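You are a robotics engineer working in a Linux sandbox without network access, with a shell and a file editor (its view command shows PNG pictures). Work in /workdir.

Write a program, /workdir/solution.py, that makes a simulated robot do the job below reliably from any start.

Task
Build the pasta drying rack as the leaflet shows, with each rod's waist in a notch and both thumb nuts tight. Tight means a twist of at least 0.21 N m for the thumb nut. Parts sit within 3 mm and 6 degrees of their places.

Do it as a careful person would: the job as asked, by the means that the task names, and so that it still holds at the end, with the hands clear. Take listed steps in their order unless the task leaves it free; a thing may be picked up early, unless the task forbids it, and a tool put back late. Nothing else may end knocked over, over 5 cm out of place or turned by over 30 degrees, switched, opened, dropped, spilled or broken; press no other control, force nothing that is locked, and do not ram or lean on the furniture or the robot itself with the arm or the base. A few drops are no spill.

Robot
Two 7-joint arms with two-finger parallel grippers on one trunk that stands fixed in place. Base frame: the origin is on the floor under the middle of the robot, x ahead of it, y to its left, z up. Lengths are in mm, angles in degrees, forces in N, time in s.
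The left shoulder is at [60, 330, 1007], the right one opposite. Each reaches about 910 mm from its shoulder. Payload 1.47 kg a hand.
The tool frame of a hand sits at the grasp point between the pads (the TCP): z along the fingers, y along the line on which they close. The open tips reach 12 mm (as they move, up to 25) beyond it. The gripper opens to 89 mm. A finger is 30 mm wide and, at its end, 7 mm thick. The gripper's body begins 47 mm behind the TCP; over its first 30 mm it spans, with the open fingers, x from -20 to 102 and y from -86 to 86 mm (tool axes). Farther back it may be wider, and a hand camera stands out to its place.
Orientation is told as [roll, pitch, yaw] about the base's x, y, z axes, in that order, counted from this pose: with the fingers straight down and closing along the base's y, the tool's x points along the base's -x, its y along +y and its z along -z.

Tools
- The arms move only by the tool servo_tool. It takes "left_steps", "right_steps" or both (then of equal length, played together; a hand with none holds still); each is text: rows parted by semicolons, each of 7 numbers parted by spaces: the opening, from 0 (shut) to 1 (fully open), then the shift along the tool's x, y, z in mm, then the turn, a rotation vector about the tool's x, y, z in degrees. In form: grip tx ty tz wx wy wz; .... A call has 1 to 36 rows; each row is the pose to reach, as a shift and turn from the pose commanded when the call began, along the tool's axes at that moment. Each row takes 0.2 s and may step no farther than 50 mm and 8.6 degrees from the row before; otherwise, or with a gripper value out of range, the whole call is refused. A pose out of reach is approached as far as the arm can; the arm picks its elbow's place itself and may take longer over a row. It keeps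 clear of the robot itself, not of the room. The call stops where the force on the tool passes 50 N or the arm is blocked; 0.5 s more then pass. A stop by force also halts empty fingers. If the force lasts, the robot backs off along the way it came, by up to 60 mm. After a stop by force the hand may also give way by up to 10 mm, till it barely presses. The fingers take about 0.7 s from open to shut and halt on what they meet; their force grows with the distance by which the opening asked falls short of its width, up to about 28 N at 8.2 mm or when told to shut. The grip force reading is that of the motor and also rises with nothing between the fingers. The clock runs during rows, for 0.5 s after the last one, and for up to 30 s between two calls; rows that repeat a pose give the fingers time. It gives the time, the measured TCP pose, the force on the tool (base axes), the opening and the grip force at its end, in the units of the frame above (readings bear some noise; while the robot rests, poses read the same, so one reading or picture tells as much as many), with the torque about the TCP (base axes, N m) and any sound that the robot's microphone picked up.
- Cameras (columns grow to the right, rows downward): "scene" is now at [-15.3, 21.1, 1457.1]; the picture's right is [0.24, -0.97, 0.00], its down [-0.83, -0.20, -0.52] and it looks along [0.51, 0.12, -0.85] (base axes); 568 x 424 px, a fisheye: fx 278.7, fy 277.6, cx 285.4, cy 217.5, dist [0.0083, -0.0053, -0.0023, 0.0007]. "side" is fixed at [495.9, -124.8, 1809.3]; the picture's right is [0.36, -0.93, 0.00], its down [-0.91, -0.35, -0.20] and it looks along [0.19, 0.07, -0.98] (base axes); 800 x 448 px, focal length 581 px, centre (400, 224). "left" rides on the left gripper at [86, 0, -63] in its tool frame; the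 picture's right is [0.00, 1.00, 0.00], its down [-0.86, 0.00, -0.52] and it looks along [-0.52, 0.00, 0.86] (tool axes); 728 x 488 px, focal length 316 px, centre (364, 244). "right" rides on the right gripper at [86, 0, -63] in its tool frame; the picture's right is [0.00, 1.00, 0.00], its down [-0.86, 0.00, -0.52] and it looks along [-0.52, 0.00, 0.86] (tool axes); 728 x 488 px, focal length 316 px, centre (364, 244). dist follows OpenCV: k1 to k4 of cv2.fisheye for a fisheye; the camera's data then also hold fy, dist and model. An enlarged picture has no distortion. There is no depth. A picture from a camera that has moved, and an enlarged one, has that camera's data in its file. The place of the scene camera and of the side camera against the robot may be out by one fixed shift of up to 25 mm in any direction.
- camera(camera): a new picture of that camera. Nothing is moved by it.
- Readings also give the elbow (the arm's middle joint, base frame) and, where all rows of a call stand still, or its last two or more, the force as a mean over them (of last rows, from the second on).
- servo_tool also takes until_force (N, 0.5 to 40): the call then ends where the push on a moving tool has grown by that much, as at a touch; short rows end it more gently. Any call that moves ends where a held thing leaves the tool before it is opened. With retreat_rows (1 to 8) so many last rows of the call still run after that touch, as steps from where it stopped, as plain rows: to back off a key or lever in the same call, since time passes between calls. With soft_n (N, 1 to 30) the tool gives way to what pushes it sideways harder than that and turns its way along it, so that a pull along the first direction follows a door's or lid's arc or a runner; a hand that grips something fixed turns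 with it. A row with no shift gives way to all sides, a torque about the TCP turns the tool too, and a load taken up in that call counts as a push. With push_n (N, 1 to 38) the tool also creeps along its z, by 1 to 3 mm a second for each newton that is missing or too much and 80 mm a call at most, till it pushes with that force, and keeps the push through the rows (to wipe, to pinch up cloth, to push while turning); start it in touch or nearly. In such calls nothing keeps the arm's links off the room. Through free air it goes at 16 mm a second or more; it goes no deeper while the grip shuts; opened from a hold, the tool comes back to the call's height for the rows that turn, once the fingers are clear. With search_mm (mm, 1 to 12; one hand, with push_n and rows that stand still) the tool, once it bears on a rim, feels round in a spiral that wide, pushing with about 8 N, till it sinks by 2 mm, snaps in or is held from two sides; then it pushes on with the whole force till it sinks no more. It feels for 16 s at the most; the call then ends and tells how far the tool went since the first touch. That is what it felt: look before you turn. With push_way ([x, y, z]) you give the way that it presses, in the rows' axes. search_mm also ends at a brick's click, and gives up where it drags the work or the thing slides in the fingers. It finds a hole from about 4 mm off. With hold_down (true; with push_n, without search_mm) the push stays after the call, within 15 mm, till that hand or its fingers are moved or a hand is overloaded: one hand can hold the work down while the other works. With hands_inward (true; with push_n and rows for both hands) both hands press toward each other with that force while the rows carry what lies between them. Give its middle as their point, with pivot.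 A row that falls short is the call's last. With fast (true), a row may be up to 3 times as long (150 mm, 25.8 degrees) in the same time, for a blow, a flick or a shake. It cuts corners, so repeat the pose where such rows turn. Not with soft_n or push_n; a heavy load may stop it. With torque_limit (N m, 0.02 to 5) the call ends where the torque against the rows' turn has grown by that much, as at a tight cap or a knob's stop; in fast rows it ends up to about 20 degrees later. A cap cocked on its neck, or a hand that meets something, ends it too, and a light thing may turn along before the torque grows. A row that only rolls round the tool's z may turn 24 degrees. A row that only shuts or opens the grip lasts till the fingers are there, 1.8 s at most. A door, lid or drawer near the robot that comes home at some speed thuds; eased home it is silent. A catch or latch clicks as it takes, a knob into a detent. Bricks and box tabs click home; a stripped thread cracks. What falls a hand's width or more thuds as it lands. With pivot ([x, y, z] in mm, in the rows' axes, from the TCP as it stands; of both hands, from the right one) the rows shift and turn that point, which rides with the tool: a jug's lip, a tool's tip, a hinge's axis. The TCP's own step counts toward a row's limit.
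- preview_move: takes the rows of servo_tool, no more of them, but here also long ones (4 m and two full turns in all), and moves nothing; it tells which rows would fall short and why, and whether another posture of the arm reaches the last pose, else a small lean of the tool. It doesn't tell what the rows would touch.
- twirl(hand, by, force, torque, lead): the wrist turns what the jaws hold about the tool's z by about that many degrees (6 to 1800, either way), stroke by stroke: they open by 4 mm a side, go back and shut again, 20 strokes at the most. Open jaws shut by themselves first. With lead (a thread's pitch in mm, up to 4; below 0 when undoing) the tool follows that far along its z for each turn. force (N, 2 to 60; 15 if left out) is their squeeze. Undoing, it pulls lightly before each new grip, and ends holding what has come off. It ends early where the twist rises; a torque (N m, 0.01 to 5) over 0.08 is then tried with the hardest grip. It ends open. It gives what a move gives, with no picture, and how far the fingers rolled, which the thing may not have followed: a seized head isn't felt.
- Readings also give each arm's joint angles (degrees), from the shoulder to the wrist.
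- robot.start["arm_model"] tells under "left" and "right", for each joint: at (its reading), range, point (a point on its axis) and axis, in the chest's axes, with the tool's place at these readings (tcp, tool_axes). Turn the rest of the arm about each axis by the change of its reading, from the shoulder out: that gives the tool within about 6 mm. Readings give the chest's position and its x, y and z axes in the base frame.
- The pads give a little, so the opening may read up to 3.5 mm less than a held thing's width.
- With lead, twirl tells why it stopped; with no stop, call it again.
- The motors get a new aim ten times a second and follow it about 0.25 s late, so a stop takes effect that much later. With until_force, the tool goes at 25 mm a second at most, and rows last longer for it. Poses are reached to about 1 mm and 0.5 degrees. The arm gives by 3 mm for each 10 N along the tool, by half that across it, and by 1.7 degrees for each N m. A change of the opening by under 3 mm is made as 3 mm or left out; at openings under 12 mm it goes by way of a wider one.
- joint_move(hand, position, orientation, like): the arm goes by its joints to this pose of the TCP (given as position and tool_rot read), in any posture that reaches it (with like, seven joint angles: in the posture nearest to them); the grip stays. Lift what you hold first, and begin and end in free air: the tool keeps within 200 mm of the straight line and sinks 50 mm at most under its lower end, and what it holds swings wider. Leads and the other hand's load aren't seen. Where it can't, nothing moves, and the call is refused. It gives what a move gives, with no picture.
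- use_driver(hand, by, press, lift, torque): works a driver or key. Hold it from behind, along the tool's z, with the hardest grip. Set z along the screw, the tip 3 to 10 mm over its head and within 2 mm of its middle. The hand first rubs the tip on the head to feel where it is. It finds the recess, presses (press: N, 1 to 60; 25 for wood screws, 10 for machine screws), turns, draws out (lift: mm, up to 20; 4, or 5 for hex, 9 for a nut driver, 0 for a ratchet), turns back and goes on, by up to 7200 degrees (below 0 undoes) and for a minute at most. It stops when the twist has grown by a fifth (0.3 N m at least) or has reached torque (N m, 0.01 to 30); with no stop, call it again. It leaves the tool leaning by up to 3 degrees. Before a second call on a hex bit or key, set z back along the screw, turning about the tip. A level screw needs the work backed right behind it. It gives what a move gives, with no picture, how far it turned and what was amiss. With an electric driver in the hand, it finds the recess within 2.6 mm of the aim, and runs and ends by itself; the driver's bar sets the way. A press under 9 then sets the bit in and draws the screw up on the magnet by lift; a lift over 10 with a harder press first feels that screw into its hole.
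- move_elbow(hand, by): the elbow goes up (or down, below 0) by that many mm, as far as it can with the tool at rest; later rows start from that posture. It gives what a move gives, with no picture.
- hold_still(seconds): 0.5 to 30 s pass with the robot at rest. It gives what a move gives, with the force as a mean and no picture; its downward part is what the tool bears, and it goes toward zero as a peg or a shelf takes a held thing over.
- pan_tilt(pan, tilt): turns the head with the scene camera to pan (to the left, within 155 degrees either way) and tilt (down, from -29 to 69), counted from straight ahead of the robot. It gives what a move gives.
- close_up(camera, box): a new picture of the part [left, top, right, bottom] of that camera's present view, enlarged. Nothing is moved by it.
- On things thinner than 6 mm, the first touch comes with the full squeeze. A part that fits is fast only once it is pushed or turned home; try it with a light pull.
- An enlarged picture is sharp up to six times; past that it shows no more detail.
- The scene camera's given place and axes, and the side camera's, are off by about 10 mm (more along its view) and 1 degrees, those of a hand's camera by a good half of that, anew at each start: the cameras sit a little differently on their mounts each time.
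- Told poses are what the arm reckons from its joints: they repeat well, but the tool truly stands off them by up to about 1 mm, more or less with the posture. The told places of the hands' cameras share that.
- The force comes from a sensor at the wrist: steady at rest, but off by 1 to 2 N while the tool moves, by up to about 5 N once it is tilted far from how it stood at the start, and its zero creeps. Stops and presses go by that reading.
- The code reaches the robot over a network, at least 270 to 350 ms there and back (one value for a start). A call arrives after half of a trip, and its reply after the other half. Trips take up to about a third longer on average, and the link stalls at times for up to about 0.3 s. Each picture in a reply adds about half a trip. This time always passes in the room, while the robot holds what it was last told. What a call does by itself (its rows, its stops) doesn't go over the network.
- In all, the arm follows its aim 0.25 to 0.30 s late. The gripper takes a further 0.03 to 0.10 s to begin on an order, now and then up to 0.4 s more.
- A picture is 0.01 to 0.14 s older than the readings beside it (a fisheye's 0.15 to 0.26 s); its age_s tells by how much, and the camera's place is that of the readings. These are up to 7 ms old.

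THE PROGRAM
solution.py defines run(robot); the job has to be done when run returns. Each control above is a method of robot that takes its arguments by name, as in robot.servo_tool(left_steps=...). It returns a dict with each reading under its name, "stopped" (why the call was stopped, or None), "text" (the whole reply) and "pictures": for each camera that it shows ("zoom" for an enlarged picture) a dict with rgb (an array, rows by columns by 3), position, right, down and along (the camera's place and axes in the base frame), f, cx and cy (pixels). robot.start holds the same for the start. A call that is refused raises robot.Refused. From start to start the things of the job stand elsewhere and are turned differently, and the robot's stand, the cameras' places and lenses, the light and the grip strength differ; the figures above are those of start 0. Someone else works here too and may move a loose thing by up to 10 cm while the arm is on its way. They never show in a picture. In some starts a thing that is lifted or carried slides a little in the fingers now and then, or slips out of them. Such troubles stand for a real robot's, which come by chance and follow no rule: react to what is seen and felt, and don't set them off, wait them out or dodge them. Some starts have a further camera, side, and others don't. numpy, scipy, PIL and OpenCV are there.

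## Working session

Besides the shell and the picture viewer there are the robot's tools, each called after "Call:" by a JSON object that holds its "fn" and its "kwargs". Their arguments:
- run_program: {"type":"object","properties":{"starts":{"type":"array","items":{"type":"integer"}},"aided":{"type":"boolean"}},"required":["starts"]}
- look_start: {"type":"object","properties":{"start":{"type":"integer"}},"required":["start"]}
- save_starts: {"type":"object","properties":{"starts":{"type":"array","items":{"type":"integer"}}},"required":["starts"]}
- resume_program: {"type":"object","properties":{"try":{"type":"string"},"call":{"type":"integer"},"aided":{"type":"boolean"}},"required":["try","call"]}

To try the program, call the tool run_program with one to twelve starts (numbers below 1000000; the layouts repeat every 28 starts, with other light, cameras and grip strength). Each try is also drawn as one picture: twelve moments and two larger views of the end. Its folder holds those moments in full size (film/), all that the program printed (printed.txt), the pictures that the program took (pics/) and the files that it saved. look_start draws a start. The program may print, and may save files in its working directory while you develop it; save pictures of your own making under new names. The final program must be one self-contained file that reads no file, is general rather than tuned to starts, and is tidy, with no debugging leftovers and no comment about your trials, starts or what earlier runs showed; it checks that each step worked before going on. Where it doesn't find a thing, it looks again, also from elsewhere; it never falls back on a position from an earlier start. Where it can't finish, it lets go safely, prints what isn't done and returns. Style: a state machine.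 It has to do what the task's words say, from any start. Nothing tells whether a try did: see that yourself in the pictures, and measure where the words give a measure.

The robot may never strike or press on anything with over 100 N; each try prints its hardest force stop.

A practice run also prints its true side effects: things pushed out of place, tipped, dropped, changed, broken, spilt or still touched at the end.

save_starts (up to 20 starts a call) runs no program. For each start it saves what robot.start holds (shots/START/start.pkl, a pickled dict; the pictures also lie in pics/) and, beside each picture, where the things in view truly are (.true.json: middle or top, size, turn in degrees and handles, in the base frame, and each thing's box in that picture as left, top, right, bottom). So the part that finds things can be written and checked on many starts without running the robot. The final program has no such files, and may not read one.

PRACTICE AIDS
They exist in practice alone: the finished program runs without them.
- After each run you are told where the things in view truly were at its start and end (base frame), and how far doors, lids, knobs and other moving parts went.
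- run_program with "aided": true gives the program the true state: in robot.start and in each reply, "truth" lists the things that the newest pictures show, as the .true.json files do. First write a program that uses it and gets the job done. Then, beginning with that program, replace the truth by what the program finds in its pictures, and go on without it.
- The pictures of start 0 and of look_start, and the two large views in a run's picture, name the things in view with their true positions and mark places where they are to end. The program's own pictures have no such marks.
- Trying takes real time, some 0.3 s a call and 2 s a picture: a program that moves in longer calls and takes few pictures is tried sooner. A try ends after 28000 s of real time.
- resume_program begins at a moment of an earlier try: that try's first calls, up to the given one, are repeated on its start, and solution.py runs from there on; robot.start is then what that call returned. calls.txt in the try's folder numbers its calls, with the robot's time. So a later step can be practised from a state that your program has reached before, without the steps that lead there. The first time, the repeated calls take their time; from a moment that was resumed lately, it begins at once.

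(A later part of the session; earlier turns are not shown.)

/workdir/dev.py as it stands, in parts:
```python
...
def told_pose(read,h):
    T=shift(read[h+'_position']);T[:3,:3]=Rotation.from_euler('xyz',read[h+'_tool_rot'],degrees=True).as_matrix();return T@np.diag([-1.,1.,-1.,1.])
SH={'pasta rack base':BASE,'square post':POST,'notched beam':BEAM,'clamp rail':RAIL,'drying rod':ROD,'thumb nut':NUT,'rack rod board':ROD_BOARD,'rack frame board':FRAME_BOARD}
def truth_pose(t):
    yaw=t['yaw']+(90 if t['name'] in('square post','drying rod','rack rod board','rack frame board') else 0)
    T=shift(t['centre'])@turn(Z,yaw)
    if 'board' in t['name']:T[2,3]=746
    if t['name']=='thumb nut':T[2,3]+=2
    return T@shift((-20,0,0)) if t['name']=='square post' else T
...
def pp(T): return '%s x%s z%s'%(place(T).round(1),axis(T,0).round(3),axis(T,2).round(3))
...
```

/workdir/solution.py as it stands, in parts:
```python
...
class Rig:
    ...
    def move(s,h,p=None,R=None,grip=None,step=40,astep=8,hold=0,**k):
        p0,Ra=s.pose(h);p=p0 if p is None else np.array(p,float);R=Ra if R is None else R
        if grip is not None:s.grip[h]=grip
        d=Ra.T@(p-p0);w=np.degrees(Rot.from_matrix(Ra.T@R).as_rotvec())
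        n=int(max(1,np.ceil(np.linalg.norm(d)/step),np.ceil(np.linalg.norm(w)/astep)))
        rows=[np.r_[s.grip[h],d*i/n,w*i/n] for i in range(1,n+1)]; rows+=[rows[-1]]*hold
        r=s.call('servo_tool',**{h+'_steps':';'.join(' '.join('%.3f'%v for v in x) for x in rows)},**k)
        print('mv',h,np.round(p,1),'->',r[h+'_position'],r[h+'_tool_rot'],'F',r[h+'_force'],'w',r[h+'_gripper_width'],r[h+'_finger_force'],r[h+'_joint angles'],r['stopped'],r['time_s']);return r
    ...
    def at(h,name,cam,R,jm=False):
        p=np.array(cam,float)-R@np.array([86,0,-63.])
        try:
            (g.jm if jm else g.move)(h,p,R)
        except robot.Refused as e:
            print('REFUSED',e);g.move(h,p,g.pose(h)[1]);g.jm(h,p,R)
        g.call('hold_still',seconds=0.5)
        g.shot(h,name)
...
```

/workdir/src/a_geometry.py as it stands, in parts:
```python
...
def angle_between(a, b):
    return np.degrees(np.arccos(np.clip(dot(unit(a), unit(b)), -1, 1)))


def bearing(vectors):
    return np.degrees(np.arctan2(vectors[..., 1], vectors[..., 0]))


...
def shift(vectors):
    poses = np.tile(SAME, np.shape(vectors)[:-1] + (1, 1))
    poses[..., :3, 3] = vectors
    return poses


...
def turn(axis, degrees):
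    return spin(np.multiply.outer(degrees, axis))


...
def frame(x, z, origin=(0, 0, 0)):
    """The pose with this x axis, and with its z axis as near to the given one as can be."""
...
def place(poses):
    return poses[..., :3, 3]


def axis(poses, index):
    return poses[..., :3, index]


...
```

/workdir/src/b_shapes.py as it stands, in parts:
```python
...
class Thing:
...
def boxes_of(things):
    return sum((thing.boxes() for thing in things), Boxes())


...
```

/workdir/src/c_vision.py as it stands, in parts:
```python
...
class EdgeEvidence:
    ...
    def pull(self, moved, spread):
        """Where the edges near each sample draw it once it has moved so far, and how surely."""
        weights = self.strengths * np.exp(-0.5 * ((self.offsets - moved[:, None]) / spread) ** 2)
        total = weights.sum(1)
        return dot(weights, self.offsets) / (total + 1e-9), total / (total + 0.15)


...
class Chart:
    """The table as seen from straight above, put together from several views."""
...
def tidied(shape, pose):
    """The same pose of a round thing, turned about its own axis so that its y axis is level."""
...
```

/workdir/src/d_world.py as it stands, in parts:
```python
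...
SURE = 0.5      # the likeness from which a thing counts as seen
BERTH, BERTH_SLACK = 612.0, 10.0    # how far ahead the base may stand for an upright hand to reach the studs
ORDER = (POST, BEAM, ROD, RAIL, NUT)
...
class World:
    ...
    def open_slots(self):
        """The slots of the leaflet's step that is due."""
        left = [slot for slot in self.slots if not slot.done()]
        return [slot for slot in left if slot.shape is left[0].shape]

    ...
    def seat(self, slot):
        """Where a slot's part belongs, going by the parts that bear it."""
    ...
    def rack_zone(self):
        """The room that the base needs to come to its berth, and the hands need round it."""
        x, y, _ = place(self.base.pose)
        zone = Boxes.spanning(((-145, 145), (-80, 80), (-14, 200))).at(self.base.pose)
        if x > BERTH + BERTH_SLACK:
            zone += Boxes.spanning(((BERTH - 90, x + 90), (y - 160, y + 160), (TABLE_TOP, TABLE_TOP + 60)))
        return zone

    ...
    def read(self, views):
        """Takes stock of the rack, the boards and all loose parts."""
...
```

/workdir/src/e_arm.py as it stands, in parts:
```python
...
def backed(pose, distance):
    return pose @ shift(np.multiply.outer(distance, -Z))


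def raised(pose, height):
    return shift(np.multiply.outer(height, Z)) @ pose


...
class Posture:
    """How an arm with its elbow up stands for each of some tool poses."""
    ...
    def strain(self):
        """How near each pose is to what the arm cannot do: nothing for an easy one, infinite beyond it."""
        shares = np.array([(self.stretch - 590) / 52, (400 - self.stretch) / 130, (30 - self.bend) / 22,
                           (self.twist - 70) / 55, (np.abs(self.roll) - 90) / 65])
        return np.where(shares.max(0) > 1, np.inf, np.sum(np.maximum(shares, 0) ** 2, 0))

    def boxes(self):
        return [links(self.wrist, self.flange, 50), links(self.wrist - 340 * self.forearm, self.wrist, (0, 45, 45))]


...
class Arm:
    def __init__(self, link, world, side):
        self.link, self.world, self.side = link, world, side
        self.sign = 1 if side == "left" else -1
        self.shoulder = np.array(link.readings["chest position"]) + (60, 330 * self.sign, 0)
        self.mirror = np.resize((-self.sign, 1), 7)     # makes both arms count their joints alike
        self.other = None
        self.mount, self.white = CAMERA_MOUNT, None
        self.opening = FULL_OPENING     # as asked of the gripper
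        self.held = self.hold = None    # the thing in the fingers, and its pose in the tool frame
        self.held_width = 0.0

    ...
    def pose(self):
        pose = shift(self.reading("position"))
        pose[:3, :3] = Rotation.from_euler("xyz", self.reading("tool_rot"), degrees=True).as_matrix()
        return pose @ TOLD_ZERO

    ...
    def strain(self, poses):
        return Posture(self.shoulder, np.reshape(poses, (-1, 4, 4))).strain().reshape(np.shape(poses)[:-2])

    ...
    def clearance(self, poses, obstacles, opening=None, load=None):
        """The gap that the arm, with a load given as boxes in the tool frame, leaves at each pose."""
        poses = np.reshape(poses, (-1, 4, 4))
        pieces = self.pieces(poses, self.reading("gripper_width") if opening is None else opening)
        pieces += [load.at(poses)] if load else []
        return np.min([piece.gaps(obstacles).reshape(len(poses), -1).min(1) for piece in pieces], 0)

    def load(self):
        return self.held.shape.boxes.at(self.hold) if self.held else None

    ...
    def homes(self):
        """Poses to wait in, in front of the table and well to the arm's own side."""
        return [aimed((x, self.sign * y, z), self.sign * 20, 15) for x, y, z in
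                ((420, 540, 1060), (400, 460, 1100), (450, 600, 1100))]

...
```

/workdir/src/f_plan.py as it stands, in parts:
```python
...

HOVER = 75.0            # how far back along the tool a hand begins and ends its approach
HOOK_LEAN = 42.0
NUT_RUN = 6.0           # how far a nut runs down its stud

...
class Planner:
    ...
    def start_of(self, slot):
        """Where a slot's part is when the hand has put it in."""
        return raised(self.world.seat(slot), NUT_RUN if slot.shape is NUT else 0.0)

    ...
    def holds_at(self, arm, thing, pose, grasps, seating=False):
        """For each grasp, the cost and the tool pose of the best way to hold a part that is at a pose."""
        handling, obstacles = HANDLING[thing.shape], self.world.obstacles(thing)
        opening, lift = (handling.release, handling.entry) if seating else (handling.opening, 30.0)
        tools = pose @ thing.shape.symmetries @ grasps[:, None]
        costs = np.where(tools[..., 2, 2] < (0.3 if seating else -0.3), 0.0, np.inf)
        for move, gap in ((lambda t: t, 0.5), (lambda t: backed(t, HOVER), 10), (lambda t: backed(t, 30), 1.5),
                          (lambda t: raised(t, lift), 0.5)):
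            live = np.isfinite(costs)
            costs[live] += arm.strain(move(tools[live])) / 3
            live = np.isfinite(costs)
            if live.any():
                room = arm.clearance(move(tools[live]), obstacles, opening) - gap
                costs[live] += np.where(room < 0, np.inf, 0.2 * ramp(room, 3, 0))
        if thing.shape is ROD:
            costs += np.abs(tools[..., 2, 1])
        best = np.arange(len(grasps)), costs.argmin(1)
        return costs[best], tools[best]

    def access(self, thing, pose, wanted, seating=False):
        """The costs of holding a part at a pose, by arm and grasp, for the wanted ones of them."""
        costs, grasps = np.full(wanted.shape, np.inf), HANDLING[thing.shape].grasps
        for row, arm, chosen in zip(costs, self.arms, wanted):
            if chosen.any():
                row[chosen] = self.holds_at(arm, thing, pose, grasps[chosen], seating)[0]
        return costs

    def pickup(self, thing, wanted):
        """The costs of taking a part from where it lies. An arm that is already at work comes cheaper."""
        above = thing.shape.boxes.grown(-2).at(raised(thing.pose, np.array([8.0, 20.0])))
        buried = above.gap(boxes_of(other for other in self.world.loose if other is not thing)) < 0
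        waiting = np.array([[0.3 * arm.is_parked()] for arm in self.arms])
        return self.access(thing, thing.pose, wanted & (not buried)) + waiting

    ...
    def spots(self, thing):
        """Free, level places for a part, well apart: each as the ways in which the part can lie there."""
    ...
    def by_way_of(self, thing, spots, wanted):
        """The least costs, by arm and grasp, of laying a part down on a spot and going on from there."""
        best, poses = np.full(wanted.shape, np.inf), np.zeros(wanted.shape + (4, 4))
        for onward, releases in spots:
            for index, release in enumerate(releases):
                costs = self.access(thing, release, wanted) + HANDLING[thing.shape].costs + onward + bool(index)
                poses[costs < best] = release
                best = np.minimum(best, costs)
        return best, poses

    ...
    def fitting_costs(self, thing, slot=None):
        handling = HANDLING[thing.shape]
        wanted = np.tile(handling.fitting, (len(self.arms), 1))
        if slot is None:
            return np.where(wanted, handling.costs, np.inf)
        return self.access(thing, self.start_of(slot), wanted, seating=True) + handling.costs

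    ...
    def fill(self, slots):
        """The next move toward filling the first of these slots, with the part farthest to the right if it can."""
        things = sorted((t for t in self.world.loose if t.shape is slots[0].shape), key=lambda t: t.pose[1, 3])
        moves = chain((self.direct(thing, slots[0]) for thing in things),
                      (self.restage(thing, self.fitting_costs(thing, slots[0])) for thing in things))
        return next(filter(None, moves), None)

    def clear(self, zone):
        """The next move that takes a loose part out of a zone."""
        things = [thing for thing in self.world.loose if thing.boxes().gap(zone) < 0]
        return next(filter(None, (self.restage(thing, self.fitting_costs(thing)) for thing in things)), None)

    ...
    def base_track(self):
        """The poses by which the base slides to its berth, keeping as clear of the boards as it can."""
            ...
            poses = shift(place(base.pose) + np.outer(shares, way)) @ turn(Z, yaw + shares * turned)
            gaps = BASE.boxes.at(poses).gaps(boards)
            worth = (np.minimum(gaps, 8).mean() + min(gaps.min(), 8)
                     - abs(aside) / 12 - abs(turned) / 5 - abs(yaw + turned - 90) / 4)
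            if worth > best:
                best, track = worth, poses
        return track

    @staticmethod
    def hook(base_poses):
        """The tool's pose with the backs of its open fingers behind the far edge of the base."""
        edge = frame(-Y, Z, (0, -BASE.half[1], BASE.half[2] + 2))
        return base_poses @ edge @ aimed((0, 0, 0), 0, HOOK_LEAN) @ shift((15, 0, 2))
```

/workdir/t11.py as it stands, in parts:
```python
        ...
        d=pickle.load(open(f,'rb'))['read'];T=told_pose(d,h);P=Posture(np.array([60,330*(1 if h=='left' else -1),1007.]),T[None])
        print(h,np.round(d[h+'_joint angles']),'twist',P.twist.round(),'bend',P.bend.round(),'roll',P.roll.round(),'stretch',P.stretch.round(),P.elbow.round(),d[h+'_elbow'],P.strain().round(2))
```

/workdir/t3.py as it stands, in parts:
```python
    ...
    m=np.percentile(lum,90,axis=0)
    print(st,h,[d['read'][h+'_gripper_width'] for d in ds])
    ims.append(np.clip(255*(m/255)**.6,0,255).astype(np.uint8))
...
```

```bash
cd /workdir && cat >> dev.py <<'E'
def truth_world(n):
    T={}
    for f in glob.glob(f'/workdir/shots/{n}/pics/*.true.json'):
        for t in json.load(open(f))['things']:T[t['name'],tuple(t['centre'])]=t
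    W=World()
    for t in T.values():
        s=SH.get(t['name'])
        if s is BASE:
            P=truth_pose(t);W.base=Thing(BASE,P@turn(Z,0 if P[1,0]>0 else 180))
        elif s in (POST,BEAM,RAIL,ROD): W.loose.append(Thing(s,truth_pose(t)))
        elif s is NUT:
            P=shift(t['centre'])@turn(Z,t['yaw']+90)@turn(Y,t['tilt'])@shift((0,0,2));W.loose.append(Thing(s,tidied(NUT,P)))
    b=[t for t in W.loose if t.shape is BEAM][0].pose;rods=[t.pose for t in W.loose if t.shape is ROD]
    f=b@shift((0,-104,0));f[2,3]=746;r=rods[0].copy();r[:3,3]=np.mean([place(x) for x in rods],0);r[2,3]=746
    W.boards=[Thing(FRAME_BOARD,f),Thing(ROD_BOARD,r)]
    P=Chart.POINTS;W.room=np.maximum(np.minimum(np.minimum(P[...,0]-528,900-P[...,0]),np.minimum(P[...,1]-f[1,3]+330,r[1,3]+190-P[...,1])),0).astype(np.float32)
    return W
class FakeLink:
    def __init__(s):
        s.readings={'chest position':[0,0,1007]}
    def put(s,arm,T,j7=None):
        s.readings[arm.side+'_position']=place(T).copy();s.readings[arm.side+'_tool_rot']=Rotation.from_matrix((T@TOLD_ZERO)[:3,:3]).as_euler('xyz',degrees=True)
        s.readings[arm.side+'_joint angles']=arm.mirror*np.r_[0,0,0,0,0,30,Posture(arm.shoulder,T[None]).roll[0]];s.readings.setdefault(arm.side+'_gripper_width',40.)
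def fake_arms(W):
    L=FakeLink();A=[Arm(L,W,s) for s in('right','left')];A[0].other,A[1].other=A[1],A[0]
    for a in A:L.put(a,a.homes()[0])
    return L,A
E
cat > t12.py <<'E'
from dev import *
for n in map(int,sys.argv[1:]):
    W=truth_world(n);L,A=fake_arms(W);P=Planner(W,A);out=[];t0=time.time()
    for it in range(30):
        sl=W.open_slots()
        if not sl:break
        t1=time.time();m=P.clear(W.rack_zone())
        if not m and W.base.pose[0,3]>BERTH+BERTH_SLACK:
            tr=P.base_track();h=P.hook(tr)
            out.append('pull(dy%.0f dyaw%.0f gap%.0f strain%s)'%(tr[-1][1,3]-tr[0][1,3],bearing(axis(tr[-1],0))-bearing(axis(tr[0],0)),BASE.boxes.at(tr).gap(boxes_of(W.boards)),[round(float(a.strain(h).max()),1) for a in A]));W.base.pose=tr[-1];continue
        m=m or P.fill(sl)
        if not m: out.append('STUCK '+str(sl[0]));break
        gi=[i for i,g in enumerate(m.handling.grasps) if g is m.grasp or np.allclose(g,m.grasp)][0]
        c0=P.holds_at(m.arm,m.thing,m.thing.pose,m.grasp[None])[0][0]
        if m.slot:
            c,tool=P.holds_at(m.arm,m.thing,P.start_of(m.slot),m.grasp[None],True)
            m.thing.pose=W.seat(m.slot);m.slot.thing=m.thing;m.slot.tight=True;W.loose.remove(m.thing)
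            out.append('%s%s g%d %.1f/%.1f'%(m.arm.side[0].upper(),m.thing.shape.name[:2],gi,c0,c[0]))
        else:
            c,tool=P.holds_at(m.arm,m.thing,m.pose,m.grasp[None])
            out.append('[%s %s g%d %.1f/%.1f->%s up%.1f %.0fs]'%(m.arm.side[0].upper(),m.thing.shape.name,gi,c0,c[0],place(m.pose).round(),m.pose[2,2],time.time()-t1))
            p=m.pose
            if m.thing.shape is NUT and p[2,2]>.5:p=shift(place(p)-(0,0,2.5*(p[2,2]<.99)))
            m.thing.pose=tidied(m.thing.shape,p)
        L.put(m.arm,tool[0]);L.put(m.arm.other,m.arm.other.homes()[0])
    print(n,'%.0fs'%(time.time()-t0),' '.join(out),flush=True)
E
(timeout 500 python3 t12.py 0 2 4 6 8 10 12 14 16 18 20 22 24 26 > v/p0.txt 2>&1 &  timeout 500 python3 t12.py 1 3 5 7 9 11 13 15 17 19 21 23 25 27 > v/p1.txt 2>&1; wait); cat v/p0.txt v/p1.txt
```

```text
<sys>:0: UserWarning: Gimbal lock detected. Setting third angle to zero since it is not possible to uniquely determine all angles.
0 13s pull(dy0 dyaw0 gap19 strain[0.8, inf]) Rpo g16 0.0/1.3 Rpo g14 0.0/1.0 Rbe g2 0.0/0.0 Rro g23 0.4/0.0 Rro g22 0.1/0.0 Rro g21 0.3/0.1 Lro g12 0.2/0.1 Lro g12 0.2/0.1 Lro g4 0.0/0.0 Lro g4 0.0/0.0 Lro g3 0.0/0.1 Rra g1 0.0/0.1 [R nut g109 0.0/0.0->[ 700. -260.  762.] up1.0 3s] Rnu g0 0.0/0.0 [R nut g69 0.3/0.2->[ 720. -340.  764.] up0.9 8s] [R nut g117 0.2/0.3->[640. 260. 762.] up1.0 1s] Lnu g0 0.0/0.3
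2 1s pull(dy0 dyaw0 gap22 strain[inf, inf]) Rpo g16 0.6/1.0 Rpo g14 0.3/0.8 Rbe g2 0.0/0.0 Rro g14 0.3/0.0 Rro g13 0.0/0.0 Rro g13 0.0/0.0 Rro g13 0.0/0.0 Rro g13 0.0/0.0 Rro g12 0.2/0.1 Rro g12 0.2/0.1 Rro g21 0.2/0.1 Rra g1 0.0/0.0 Rnu g0 0.1/0.0 Rnu g0 0.0/0.2
4 4s [R nut g0 0.0/0.0->[ 560. -640.  750.] up1.0 3s] pull(dy0 dyaw4 gap21 strain[inf, inf]) Rpo g16 0.8/1.1 Rpo g14 0.5/1.0 Rbe g2 0.0/0.0 Rro g12 0.1/0.0 Rro g13 0.0/0.0 Rro g12 0.2/0.1 Rro g12 0.2/0.1 Rro g13 0.4/0.0 Lro g12 0.2/0.1 Lro g12 0.2/0.1 Lro g12 0.2/0.1 Rra g1 0.0/0.0 Rnu g0 0.0/0.0 Rnu g0 0.0/0.3
6 3s pull(dy0 dyaw0 gap18 strain[inf, inf]) Rpo g16 0.7/1.0 Rpo g14 0.0/0.8 Rbe g2 0.0/0.0 Rro g12 0.1/0.0 Rro g13 0.0/0.0 Rro g13 0.0/0.0 Rro g12 0.2/0.1 Rro g12 0.2/0.1 Rro g13 0.4/0.0 Lro g12 0.3/0.1 Lro g12 0.3/0.1 Rra g1 0.0/0.0 Rnu g0 0.0/0.0 [R nut g117 0.3/0.0->[ 612. -245.  993.] up1.0 1s] Rnu g0 0.0/0.2
8 7s pull(dy0 dyaw-4 gap30 strain[inf, inf]) [R post g21 0.0/0.7->[ 760. -300.  751.] up1.0 4s] Rpo g9 0.9/0.8 Rpo g14 0.6/0.9 Rbe g2 0.5/0.0 Rro g12 0.1/0.0 Rro g13 0.0/0.0 Rro g13 0.0/0.0 Rro g13 0.0/0.0 Rro g13 0.0/0.0 Rro g13 0.0/0.0 Rro g13 0.1/0.0 Rro g12 0.2/0.1 Rra g1 0.0/0.0 [R nut g101 0.5/0.0->[ 612. -295.  993.] up1.0 1s] Rnu g0 0.0/0.0 [R nut g109 0.1/0.0->[ 612. -295.  993.] up1.0 1s] Rnu g0 0.0/0.0
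10 3s pull(dy0 dyaw-2 gap23 strain[1.0, inf]) Rpo g16 0.2/1.2 Rpo g14 0.0/0.9 Rbe g2 0.0/0.0 Rro g9 0.1/0.0 Rro g13 0.1/0.0 Rro g12 0.2/0.1 Rro g21 0.2/0.1 Lro g4 0.0/0.0 Lro g4 0.0/0.0 Lro g4 0.0/0.0 Lro g3 0.0/0.1 Rra g1 0.0/0.0 [R nut g125 0.3/0.1->[ 612. -142.  993.] up1.0 1s] Rnu g0 0.0/0.0 STUCK left nut
12 3s pull(dy0 dyaw0 gap21 strain[1.5, inf]) Rpo g16 0.1/1.1 Rpo g14 0.0/0.9 Rbe g2 0.0/0.0 Rro g12 0.1/0.0 Rro g13 0.0/0.0 Rro g13 0.1/0.0 Rro g12 0.2/0.1 Rro g21 0.2/0.1 Lro g12 0.3/0.1 Lro g4 0.0/0.0 Lro g3 0.0/0.1 Rra g1 0.0/0.0 [R nut g99 0.0/0.0->[ 700. -460.  762.] up1.0 2s] Rnu g0 0.0/0.0 STUCK left nut
14 1s pull(dy0 dyaw-4 gap25 strain[inf, inf]) Rpo g16 0.2/1.0 Rpo g14 0.0/0.8 Rbe g2 0.0/0.0 Rro g12 0.1/0.0 Rro g13 0.0/0.0 Rro g13 0.0/0.0 Rro g12 0.2/0.1 Rro g12 0.2/0.1 Rro g21 0.2/0.1 Lro g12 0.2/0.1 Lro g12 0.3/0.1 Rra g1 0.0/0.0 Rnu g0 0.0/0.0 Rnu g0 0.0/0.2
16 3s pull(dy0 dyaw8 gap40 strain[1.0, inf]) Rpo g16 0.5/1.2 Rpo g14 0.0/1.0 Rbe g2 0.0/0.0 Rro g12 0.1/0.0 Rro g13 0.0/0.0 Rro g12 0.2/0.1 Rro g12 0.4/0.1 Lro g12 0.2/0.1 Lro g12 0.2/0.1 Lro g12 0.2/0.1 Lro g3 0.0/0.1 Rra g1 0.0/0.0 [R nut g117 0.3/0.0->[ 608. -201.  993.] up1.0 1s] Rnu g0 0.0/0.0 STUCK left nut
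18 9s pull(dy0 dyaw0 gap30 strain[0.6, inf]) Rpo g16 0.0/1.3 Rpo g14 0.0/1.0 Rbe g2 0.0/0.0 Rro g21 0.2/0.0 Rro g13 0.6/0.0 Lro g4 0.0/0.1 Lro g4 0.0/0.0 Lro g4 0.0/0.0 Lro g4 0.0/0.0 Lro g4 0.0/0.0 Lro g12 0.2/0.1 Rra g1 0.0/0.1 Rnu g0 0.0/0.0 [R nut g70 0.1/0.0->[612. -95. 993.] up1.0 4s] [L nut g109 0.0/0.0->[720. 280. 762.] up1.0 2s] Lnu g0 0.0/0.2
20 2s pull(dy0 dyaw0 gap23 strain[inf, inf]) Rpo g16 0.2/1.1 Rpo g14 0.0/0.8 Rbe g2 0.0/0.0 Rro g14 0.3/0.0 Rro g13 0.0/0.0 Rro g13 0.0/0.0 Rro g12 0.2/0.1 Rro g12 0.2/0.1 Rro g21 0.2/0.1 Lro g12 0.3/0.1 Lro g3 0.0/0.1 Rra g1 0.0/0.0 Rnu g0 0.0/0.0 STUCK left nut
22 2s pull(dy0 dyaw0 gap26 strain[1.0, inf]) Rpo g16 0.1/1.2 Rpo g16 0.1/0.8 Rbe g2 0.0/0.0 Rro g9 0.2/0.0 Rro g22 0.0/0.0 Rro g12 0.4/0.1 Lro g12 0.2/0.1 Lro g12 0.2/0.1 Lro g12 0.2/0.1 Lro g4 0.0/0.0 Lro g3 0.0/0.1 Rra g1 0.0/0.0 Rnu g0 0.8/0.0 STUCK left nut
24 3s pull(dy0 dyaw4 gap23 strain[inf, inf]) Rpo g16 0.0/1.3 Rpo g14 0.0/1.0 Rbe g2 0.0/0.0 Rro g12 0.2/0.0 Rro g13 0.4/0.0 Lro g4 0.0/0.1 Lro g4 0.0/0.0 Lro g4 0.0/0.0 Lro g4 0.0/0.0 Lro g4 0.0/0.0 Lro g12 0.2/0.1 Rra g1 0.0/0.1 Rnu g0 0.0/0.0 [R nut g117 0.1/0.1->[640. 200. 762.] up1.0 1s] Lnu g0 0.0/0.3
26 34s pull(dy0 dyaw0 gap40 strain[inf, inf]) [R post g21 0.0/0.7->[ 760. -300.  751.] up1.0 4s] Rpo g9 0.9/0.9 Rpo g14 0.7/0.8 Rbe g2 0.0/0.0 Rro g12 0.1/0.0 Rro g13 0.0/0.0 Rro g13 0.0/0.0 Rro g13 0.0/0.0 Rro g13 0.0/0.0 Rro g13 0.0/0.0 Rro g12 0.2/0.1 Rro g12 0.3/0.1 Rra g1 0.0/0.0 Rnu g0 0.0/0.0 STUCK left nut
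<sys>:0: UserWarning: Gimbal lock detected. Setting third angle to zero since it is not possible to uniquely determine all angles.
1 2s pull(dy0 dyaw-4 gap24 strain[1.2, inf]) Rpo g16 0.0/1.2 Rpo g14 0.0/0.9 Rbe g2 0.0/0.0 Rro g21 0.2/0.1 Rro g22 0.0/0.0 Rro g21 0.2/0.1 Lro g12 0.2/0.1 Lro g12 0.3/0.1 Lro g4 0.0/0.0 Lro g4 0.0/0.0 Lro g3 0.0/0.1 Rra g1 0.0/0.0 Rnu g0 0.0/0.0 STUCK left nut
3 2s pull(dy0 dyaw-4 gap21 strain[inf, inf]) Rpo g16 0.1/1.1 Rpo g14 0.0/0.8 Rbe g2 0.0/0.0 Rro g12 0.1/0.0 Rro g13 0.0/0.0 Rro g12 0.2/0.1 Rro g12 0.4/0.1 Rro g13 0.5/0.0 Lro g12 0.3/0.1 Lro g4 0.0/0.0 Lro g3 0.0/0.1 Rra g1 0.0/0.0 Rnu g0 0.2/0.0 STUCK left nut
5 5s pull(dy0 dyaw0 gap19 strain[inf, inf]) Rpo g16 0.4/1.1 Rpo g14 0.0/0.8 Rbe g2 0.0/0.0 Rro g14 0.3/0.0 Rro g13 0.0/0.0 Rro g13 0.0/0.0 Rro g12 0.2/0.1 Rro g12 0.3/0.1 Rro g21 0.3/0.1 Lro g12 0.2/0.1 Lro g12 0.2/0.1 Rra g1 0.0/0.0 [R nut g109 0.0/0.0->[ 613. -192.  993.] up1.0 2s] Rnu g0 0.0/0.0 STUCK left nut
7 4s pull(dy0 dyaw0 gap22 strain[inf, inf]) Rpo g16 0.4/1.0 Rpo g14 0.0/0.8 Rbe g2 0.0/0.0 Rro g14 0.3/0.0 Rro g13 0.0/0.0 Rro g13 0.0/0.0 Rro g13 0.0/0.0 Rro g13 0.0/0.0 Rro g12 0.2/0.1 Rro g12 0.4/0.1 Rro g13 0.5/0.0 Rra g1 0.0/0.0 Rnu g0 0.0/0.0 [R nut g109 0.0/0.0->[ 612. -240.  993.] up1.0 2s] Rnu g0 0.0/0.2
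9 11s pull(dy0 dyaw4 gap20 strain[0.6, inf]) Rpo g16 0.0/1.3 Rpo g14 0.0/1.0 Rbe g2 0.0/0.0 Rro g21 0.2/0.0 Rro g21 0.2/0.1 Lro g12 0.3/0.1 Lro g4 0.0/0.0 Lro g4 0.0/0.0 Lro g4 0.0/0.0 Lro g4 0.0/0.0 Lro g12 0.2/0.1 Rra g1 0.0/0.1 Rnu g0 0.0/0.0 [R nut g0 0.0/0.1->[ 612. -100.  993.] up1.0 6s] [L nut g109 0.0/0.0->[720. 260. 762.] up1.0 3s] Lnu g0 0.0/0.3
11 7s pull(dy0 dyaw0 gap18 strain[inf, inf]) Rpo g16 0.1/1.0 Rpo g14 0.0/0.8 Rbe g2 0.1/0.0 Rro g14 0.3/0.0 Rro g13 0.0/0.0 Rro g13 0.0/0.0 Rro g13 0.0/0.0 Rro g13 0.0/0.0 Rro g12 0.2/0.1 Rro g12 0.3/0.1 Rro g21 0.3/0.1 Rra g1 0.0/0.0 [R nut g109 0.0/0.0->[ 612. -245.  993.] up1.0 3s] Rnu g0 0.0/0.0 [R nut g109 0.1/0.0->[ 612. -245.  993.] up1.0 1s] Rnu g0 0.0/0.2
13 5s pull(dy0 dyaw2 gap28 strain[inf, inf]) Rpo g16 0.3/1.1 Rpo g14 0.0/0.8 Rbe g2 0.0/0.0 Rro g12 0.1/0.0 Rro g13 0.0/0.0 Rro g13 0.0/0.0 Rro g13 0.0/0.0 Rro g12 0.2/0.1 Rro g12 0.3/0.1 Rro g13 0.4/0.0 Lro g3 0.0/0.2 Rra g1 0.0/0.0 Rnu g0 0.3/0.0 [R nut g109 0.0/0.0->[ 611. -238.  993.] up1.0 3s] Rnu g0 0.0/0.2
15 3s pull(dy0 dyaw2 gap31 strain[1.4, inf]) Rpo g16 0.5/1.1 Rpo g14 0.0/0.9 Rbe g2 0.0/0.0 Rro g21 0.1/0.1 Rro g13 0.0/0.0 Rro g13 0.0/0.0 Rro g12 0.2/0.1 Rro g12 0.3/0.1 Rro g13 0.4/0.0 Lro g4 0.0/0.0 Lro g3 0.0/0.1 Rra g1 0.0/0.0 [R nut g99 0.0/0.0->[ 612. -183.  993.] up1.0 2s] Rnu g0 0.0/0.0 STUCK left nut
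17 1s pull(dy0 dyaw-2 gap20 strain[inf, inf]) Rpo g16 0.9/1.1 Rpo g14 0.0/0.8 Rbe g2 0.0/0.0 Rro g9 0.1/0.0 Rro g13 0.0/0.0 Rro g12 0.2/0.1 Rro g12 0.3/0.1 Rro g13 0.4/0.0 Lro g12 0.2/0.1 Lro g12 0.2/0.1 Lro g12 0.2/0.1 Rra g1 0.0/0.0 Rnu g0 0.0/0.0 STUCK left nut
19 7s [R nut g0 0.0/0.0->[ 640. -620.  750.] up1.0 6s] pull(dy0 dyaw-6 gap30 strain[0.7, inf]) Rpo g8 0.2/1.0 Rpo g14 0.0/1.0 Rbe g2 0.0/0.0 Rro g18 0.1/0.0 Rro g21 0.2/0.1 Lro g12 0.2/0.1 Lro g12 0.2/0.1 Lro g4 0.0/0.0 Lro g4 0.0/0.0 Lro g4 0.0/0.0 Lro g3 0.0/0.1 Rra g1 0.0/0.1 Rnu g0 0.0/0.0 [R nut g117 0.1/0.6->[680. 160. 762.] up1.0 1s] Lnu g0 0.0/0.2
21 2s pull(dy0 dyaw4 gap33 strain[0.9, inf]) Rpo g16 0.1/1.2 Rpo g14 0.0/0.9 Rbe g2 0.0/0.0 Rro g21 0.1/0.1 Rro g9 0.2/0.1 Rro g21 0.3/0.1 Lro g12 0.2/0.1 Lro g12 0.2/0.1 Lro g4 0.0/0.0 Lro g4 0.0/0.0 Lro g3 0.0/0.1 Rra g1 0.0/0.0 Rnu g0 0.0/0.0 STUCK left nut
23 6s [R nut g0 0.0/0.3->[ 640. -700.  750.] up1.0 3s] pull(dy0 dyaw-2 gap40 strain[inf, inf]) Rpo g16 1.1/1.0 Rpo g14 0.0/0.8 Rbe g2 0.0/0.0 Rro g12 0.1/0.0 Rro g13 0.0/0.0 Rro g13 0.0/0.0 Rro g13 0.0/0.0 Rro g12 0.2/0.1 Rro g12 0.3/0.1 Rro g21 0.3/0.1 Lro g12 0.2/0.1 Rra g1 0.0/0.0 Rnu g0 0.3/0.0 [R nut g117 0.3/0.0->[ 613. -250.  993.] up1.0 1s] Rnu g0 0.0/0.1
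25 2s pull(dy0 dyaw-2 gap20 strain[inf, inf]) Rpo g16 0.2/1.1 Rpo g14 0.0/0.8 Rbe g2 0.0/0.0 Rro g12 0.1/0.0 Rro g13 0.0/0.0 Rro g12 0.2/0.1 Rro g12 0.3/0.1 Rro g13 0.4/0.0 Lro g12 0.4/0.1 Lro g4 0.0/0.0 Lro g3 0.0/0.1 Rra g1 0.0/0.0 Rnu g0 0.0/0.0 STUCK left nut
27 1s pull(dy0 dyaw0 gap19 strain[1.0, inf]) Rpo g16 0.1/1.2 Rpo g14 0.0/0.9 Rbe g2 0.0/0.0 Rro g18 0.1/0.0 Rro g22 0.0/0.0 Rro g21 0.2/0.1 Lro g12 0.2/0.1 Lro g4 0.0/0.0 Lro g4 0.0/0.0 Lro g4 0.0/0.0 Lro g3 0.0/0.1 Rra g1 0.0/0.1 Rnu g0 0.6/0.0 STUCK left nut
```

```bash
cd /workdir && python3 - <<'E'
p='/workdir/src/f_plan.py';s=open(p).read()
s=s.replace('''HOVER = 75.0            # how far back along the tool a hand begins and ends its approach
HOOK_LEAN = 42.0
''','''HOVER, NEAR = 75.0, 30.0    # how far back along the tool a hand looks at a part before it takes it
''').replace("NUT_RUN = 6.0           #","NUT_RUN = 6.0               #")
s=s.replace('''        for move, gap in ((lambda t: t, 0.5), (lambda t: backed(t, HOVER), 10), (lambda t: backed(t, 30), 1.5),
                          (lambda t: raised(t, lift), 0.5)):
            live = np.isfinite(costs)
            costs[live] += arm.strain(move(tools[live])) / 3
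            live = np.isfinite(costs)
            if live.any():
                room = arm.clearance(move(tools[live]), obstacles, opening) - gap
''','''        for back, up, gap in ((0, 0, 0.5), (NEAR if seating else HOVER, 0, 4), (NEAR / 2, 0, 0.5), (0, lift, 0.5)):
            probes, live = raised(backed(tools, back), up), np.isfinite(costs)
            costs[live] += arm.strain(probes[live]) / 3
            live = np.isfinite(costs)
            if live.any():
                room = arm.clearance(probes[live], obstacles, opening) - gap
''')
s=s.replace('''+ onward + bool(index)
''','''+ onward
                costs += 0.5 * bool(index) + 1.5 * (release[2, 3] > TABLE_TOP + 100)
''')
s=s[:s.index('    @staticmethod\n    def hook(')]+'''    def hook(self, track):
        """The arm, and its poses along the track, with the backs of its open fingers behind the base's far edge."""
        edges = track @ frame(-Y, Z, (0, -BASE.half[1], BASE.half[2] + 2))
        obstacles, best, choice = self.world.obstacles(self.world.base), np.inf, None
        for arm, first, last in product(self.arms, range(26, 55, 4), range(14, 39, 4)):
            tools = edges @ turn(Y, -np.linspace(first, last, len(track))) @ POINTING_DOWN @ shift((15, 0, 2))
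            cost = arm.strain(tools).max() + abs(first - last) / 100
            if cost < best and arm.clearance(tools[:2], obstacles, FULL_OPENING).min() > 3:
                best, choice = cost, (arm, tools)
        return choice
'''
open(p,'w').write(s)
p='/workdir/src/d_world.py';s=open(p).read()
s=s.replace("BERTH, BERTH_SLACK = 612.0, 10.0","BERTH, BERTH_SLACK = 602.0, 10.0")
open(p,'w').write(s)
p='/workdir/t12.py';s=open(p).read()
s=s.replace("[round(float(a.strain(h).max()),1) for a in A]","(h[0].side,h[0].strain(h[1][[0,-1]]).round(1),angle_between(axis(h[1][[0,-1]],2),-Z).round())")
s=s.replace("            out.append('%s%s g%d","            if m.thing.shape in(POST,NUT):out.append('%s%s g%d")
open(p,'w').write(s)
E
(timeout 500 python3 t12.py 0 2 4 6 8 10 12 14 16 18 20 22 24 26 > v/p0.txt 2>&1 &  timeout 500 python3 t12.py 1 3 5 7 9 11 13 15 17 19 21 23 25 27 > v/p1.txt 2>&1; wait); cat v/p0.txt v/p1.txt | sed 's/array//g; s/Rpo g[0-9]* [0-9./]* //g'
```

```text
<sys>:0: UserWarning: Gimbal lock detected. Setting third angle to zero since it is not possible to uniquely determine all angles.
0 12s pull(dy0 dyaw0 gap19 strain('right', ([0.8, 0.5]), ([42., 38.]))) [R nut g109 0.0/0.0->[ 720. -320.  762.] up1.0 2s] Rnu g0 0.0/0.0 [R nut g69 0.3/0.2->[ 720. -580.  752.] up0.9 8s] [R nut g117 0.1/0.4->[640. 260. 762.] up1.0 1s] Lnu g0 0.0/0.0
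2 2s pull(dy0 dyaw0 gap22 strain('right', ([0., 0.]), ([26., 14.]))) Rnu g0 0.1/0.0 Rnu g0 0.0/0.0
4 4s [R nut g0 0.0/0.0->[ 560. -640.  750.] up1.0 3s] pull(dy0 dyaw4 gap21 strain('right', ([0.4, 0.4]), ([34., 22.]))) Rnu g0 0.0/0.0 Rnu g0 0.0/0.0
6 2s pull(dy0 dyaw0 gap18 strain('right', ([0.1, 0. ]), ([26., 14.]))) Rnu g0 0.0/0.0 [R nut g117 0.3/0.2->[ 720. -440.  762.] up1.0 1s] Rnu g0 0.0/0.0
8 6s pull(dy0 dyaw-4 gap30 strain('right', ([0.1, 0. ]), ([26., 14.]))) [R post g21 0.0/0.7->[ 760. -260.  751.] up1.0 2s] [R beam g11 0.0/0.7->[ 760. -240.  750.] up1.0 1s] [R nut g101 0.5/0.0->[640.  40. 762.] up1.0 1s] Rnu g0 0.3/0.0 [R nut g109 0.1/0.0->[640. -20. 762.] up1.0 1s] Rnu g0 0.0/0.0
10 15s pull(dy0 dyaw-2 gap23 strain('right', ([0.4, 0.4]), ([34., 26.]))) [R nut g125 0.4/0.5->[ 720. -400.  762.] up1.0 1s] Rnu g0 0.0/0.0 [R nut g134 0.0/0.0->[ 640. -440.  766.] up0.0 11s] [R nut g133 0.0/0.1->[640. 120. 764.] up0.9 2s] Lnu g0 0.0/0.2
12 4s pull(dy0 dyaw0 gap21 strain('right', ([0.2, 0.1]), ([30., 18.]))) [R nut g99 0.0/0.0->[ 640. -600.  750.] up1.0 2s] Rnu g0 0.0/0.0 [R nut g109 0.0/0.0->[ 720. -420.  762.] up1.0 1s] Rnu g0 0.0/0.2
14 2s pull(dy0 dyaw-4 gap25 strain('right', ([0.2, 0.1]), ([26., 18.]))) Rnu g0 0.0/0.0 Rnu g0 0.0/0.0
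16 3s pull(dy0 dyaw8 gap40 strain('right', ([0. , 0.1]), ([30., 18.]))) [R nut g117 0.4/0.3->[ 600. -700.  750.] up1.0 1s] Rnu g0 0.0/0.0 [R nut g78 0.2/0.0->[ 640. -600.  762.] up1.0 1s] Rnu g0 0.0/0.3
18 6s pull(dy0 dyaw0 gap30 strain('right', ([0.4, 0.5]), ([38., 34.]))) Rnu g0 0.0/0.0 [R nut g70 0.1/0.0->[602. -95. 993.] up1.0 3s] [L nut g109 0.0/0.0->[720. 320. 762.] up1.0 2s] Lnu g0 0.0/0.0
20 4s pull(dy0 dyaw0 gap23 strain('right', ([0.3, 0.3]), ([30., 22.]))) Rnu g0 0.0/0.0 [R nut g109 0.0/0.0->[ 640. -640.  750.] up1.0 1s] Rnu g0 0.0/0.1
22 2s pull(dy0 dyaw0 gap26 strain('right', ([0.5, 0.4]), ([34., 26.]))) Rnu g0 0.8/0.0 Rnu g0 0.0/0.8
24 3s pull(dy0 dyaw4 gap23 strain('right', ([0.9, 0.5]), ([54., 38.]))) Rnu g0 0.0/0.0 [R nut g117 0.1/0.1->[640. 200. 762.] up1.0 1s] Lnu g0 0.0/0.0
26 34s pull(dy0 dyaw0 gap40 strain('right', ([0.1, 0. ]), ([26., 14.]))) [R post g21 0.0/0.0->[ 720. -240.  751.] up1.0 3s] Rnu g0 0.0/0.0 STUCK left nut
<sys>:0: UserWarning: Gimbal lock detected. Setting third angle to zero since it is not possible to uniquely determine all angles.
1 6s pull(dy0 dyaw-4 gap24 strain('right', ([0.4, 0.4]), ([30., 26.]))) Rnu g0 0.0/0.0 [R nut g99 0.0/0.0->[ 640. -560.  750.] up1.0 4s] Rnu g0 0.0/0.8
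3 4s pull(dy0 dyaw-4 gap21 strain('right', ([0.4, 0.3]), ([30., 22.]))) Rnu g0 0.2/0.0 [R nut g109 0.0/0.0->[ 720. -360.  762.] up1.0 2s] Rnu g0 0.0/0.2
5 6s pull(dy0 dyaw0 gap19 strain('right', ([0.2, 0.1]), ([30., 18.]))) [R nut g109 0.0/0.0->[ 640. -620.  750.] up1.0 2s] Rnu g0 0.0/0.0 [R nut g109 0.0/0.0->[ 640. -660.  750.] up1.0 2s] Rnu g0 0.0/0.1
7 3s pull(dy0 dyaw0 gap22 strain('right', ([0.3, 0.1]), ([30., 18.]))) Rnu g0 0.0/0.0 [R nut g109 0.0/0.0->[ 720. -480.  762.] up1.0 1s] Rnu g0 0.1/0.0
9 7s pull(dy0 dyaw4 gap20 strain('right', ([0.5, 0.5]), ([38., 34.]))) Rnu g0 0.0/0.0 [R nut g0 0.0/0.0->[ 602. -100.  993.] up1.0 4s] [L nut g109 0.0/0.0->[720. 260. 762.] up1.0 2s] Lnu g0 0.0/0.0
11 5s pull(dy0 dyaw0 gap18 strain('right', ([0.1, 0.1]), ([26., 18.]))) [R nut g109 0.0/0.0->[ 640. -520.  762.] up1.0 2s] Rnu g0 0.0/0.0 [R nut g109 0.1/0.0->[ 640. -540.  762.] up1.0 1s] Rnu g0 0.0/0.0
13 3s pull(dy0 dyaw2 gap28 strain('right', ([0.1, 0. ]), ([26., 14.]))) Rnu g0 0.3/0.0 [R nut g99 0.0/0.0->[ 720. -420.  762.] up1.0 1s] Rnu g0 0.0/0.0
15 5s pull(dy0 dyaw2 gap31 strain('right', ([0.3, 0.3]), ([34., 22.]))) [R nut g99 0.0/0.0->[ 640. -680.  750.] up1.0 2s] Rnu g0 0.1/0.0 [R nut g109 0.0/0.0->[ 720. -460.  762.] up1.0 2s] Rnu g0 0.0/0.3
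17 4s pull(dy0 dyaw-2 gap20 strain('right', ([0.4, 0.3]), ([34., 22.]))) Rnu g0 0.0/0.0 [R nut g109 0.0/0.0->[ 600. -600.  750.] up1.0 2s] Rnu g0 0.0/0.1
19 11s [R nut g0 0.0/0.0->[ 640. -620.  750.] up1.0 5s] pull(dy0 dyaw-6 gap29 strain('right', ([0.4, 0.5]), ([34., 34.]))) Rnu g0 0.0/0.0 [R nut g99 0.0/0.0->[602.  -5. 993.] up1.0 2s] [L nut g99 0.0/0.0->[720. 240. 762.] up1.0 1s] Lnu g0 0.0/0.0
21 2s pull(dy0 dyaw4 gap33 strain('right', ([0.6, 0.6]), ([42., 30.]))) Rnu g0 0.0/0.0 Rnu g0 0.0/1.0
23 7s [R nut g0 0.0/0.3->[ 640. -700.  750.] up1.0 4s] pull(dy0 dyaw-2 gap40 strain('right', ([0.2, 0.2]), ([26., 18.]))) Rnu g0 0.3/0.0 [R nut g107 0.4/0.0->[600.  20. 762.] up1.0 1s] Rnu g0 0.0/0.0
25 2s pull(dy0 dyaw-2 gap20 strain('right', ([0.2, 0.1]), ([26., 18.]))) Rnu g0 0.0/0.0 Rnu g0 0.0/0.1
27 2s pull(dy0 dyaw0 gap19 strain('right', ([1. , 0.6]), ([42., 38.]))) Rnu g0 0.6/0.0 STUCK left nut
```

```bash
cd /workdir && cat > t13.py <<'E'
from dev import *
def built(n):
    W=truth_world(n);L,A=fake_arms(W);P=Planner(W,A);W.base.pose=P.base_track()[-1]
    for sl in W.slots[:12]:
        t=[t for t in W.loose if t.shape is sl.shape][0];W.loose.remove(t);t.pose=W.seat(sl);sl.thing=t
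    return W,L,A,P
if __name__=='__main__':
  for n in map(int,sys.argv[1:]):
    W,L,A,P=built(n)
    for t in W.loose:
        ev=np.ones((2,len(HANDLING[NUT].grasps)),bool);here=P.pickup(t,ev)
        print(n,pp(t.pose),'here',np.argwhere(np.isfinite(here)).tolist())
    t=W.loose[0];tg=P.fitting_costs(t,W.slots[-1]);print('to_go',tg[:,0])
    for rest,rel in P.spots(t):
        if rest[2,2]>.9:
            a=P.access(t,rest,ev);print(place(rest).round(),np.isfinite(a).sum(1),a[:,0].round(1))
E
python3 t13.py 27 26
```

```text
27 [ 732. -519.  750.] x[1. 0. 0.] z[0. 0. 1.] here [[0, 0], [0, 76], [0, 78], [0, 80], [0, 81], [0, 83], [0, 84], [0, 85], [0, 86], [0, 88], [0, 89], [0, 90], [0, 91], [0, 92], [0, 93], [0, 94], [0, 95], [0, 96], [0, 97], [0, 99], [0, 100], [0, 101], [0, 102], [0, 103], [0, 107], [0, 109], [0, 111], [0, 115], [0, 117], [0, 119], [0, 123], [0, 125], [0, 127]]
27 [ 835. -498.  750.] x[1. 0. 0.] z[0. 0. 1.] here []
to_go [       inf 0.02172019]
[ 603. -105.  993.] [61 45] [ 0. inf]
[601. -15. 993.] [57 51] [0.5 inf]
[640. 300. 762.] [ 6 33] [inf  0.]
[ 640. -460.  762.] [33  0] [ 0. inf]
[ 640. -600.  750.] [33  0] [ 0. inf]
[640. 160. 762.] [ 5 33] [inf  0.]
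[ 700. -520.  750.] [33  0] [ 0. inf]
[ 720. -280.  762.] [33  0] [ 0. inf]
[720. 340. 762.] [ 0 33] [inf  0.]
[720. 220. 762.] [ 0 33] [inf  0.]
[ 740. -600.  750.] [24  0] [inf inf]
[ 740. -440.  762.] [33  0] [0.3 inf]
26 [ 790. -734.  746.] x[ 1. -0. -0.] z[-0. -0. -1.] here [[0, 21], [0, 29]]
26 [ 570. -700.  750.] x[1. 0. 0.] z[0. 0. 1.] here [[0, 0], [0, 76], [0, 78], [0, 80], [0, 81], [0, 83], [0, 84], [0, 85], [0, 86], [0, 88], [0, 89], [0, 90], [0, 91], [0, 92], [0, 93], [0, 94], [0, 95], [0, 96], [0, 97], [0, 99], [0, 100], [0, 101], [0, 102], [0, 103], [0, 107], [0, 109], [0, 111], [0, 115], [0, 117], [0, 119], [0, 123], [0, 125], [0, 127]]
to_go [ 0. inf]
[ 601. -288.  993.] [62 12] [ 0. inf]
[ 603. -198.  993.] [62 36] [ 0. inf]
[640. 120. 762.] [24 32] [inf  0.]
[640.   0. 762.] [27 30] [0. 0.]
[ 720. -660.  762.] [24  0] [inf inf]
[ 720. -520.  762.] [33  0] [0.3 inf]
[720.  40. 762.] [21 26] [inf inf]
[ 760. -320.  750.] [6 0] [inf inf]
[ 760. -160.  750.] [0 3] [inf inf]
```

```bash
cd /workdir && ls shots/27/pics; python3 - <<'E'
import cv2,json,glob,numpy as np
ims=[]
for n in (27,26,10,0,16,18,8,11,20,25,7,14):
    f=glob.glob(f'shots/{n}/pics/*side.png') or glob.glob(f'shots/{n}/pics/*scene.png');f=f[0]
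    im=cv2.imread(f);T=json.load(open(f[:-4]+'.true.json'))['things']
    for t in T:
        if 'nut' in t['name']:
            b=t['box'];cx,cy=int((b[0]+b[2])/2),int((b[1]+b[3])/2)
            c=cv2.copyMakeBorder(im,40,40,40,40,0)[cy+10:cy+70,cx+10:cx+70];c=cv2.resize(c,(240,240),interpolation=cv2.INTER_CUBIC)
            cv2.putText(c,f"{n} {t['centre'][0]:.0f},{t['centre'][1]:.0f} t{t['tilt']}",(2,14),0,.5,(0,255,255));ims.append(c)
ims+=[ims[0]*0]*(-len(ims)%8)
cv2.imwrite('v/a.png',np.vstack([np.hstack(ims[i:i+8]) for i in range(0,len(ims),8)]))
E
```

```text
000_left.json
000_left.png
000_left.true.json
000_right.json
000_right.png
000_right.true.json
000_scene.json
000_scene.png
000_scene.true.json
000_side.json
000_side.png
000_side.true.json
```

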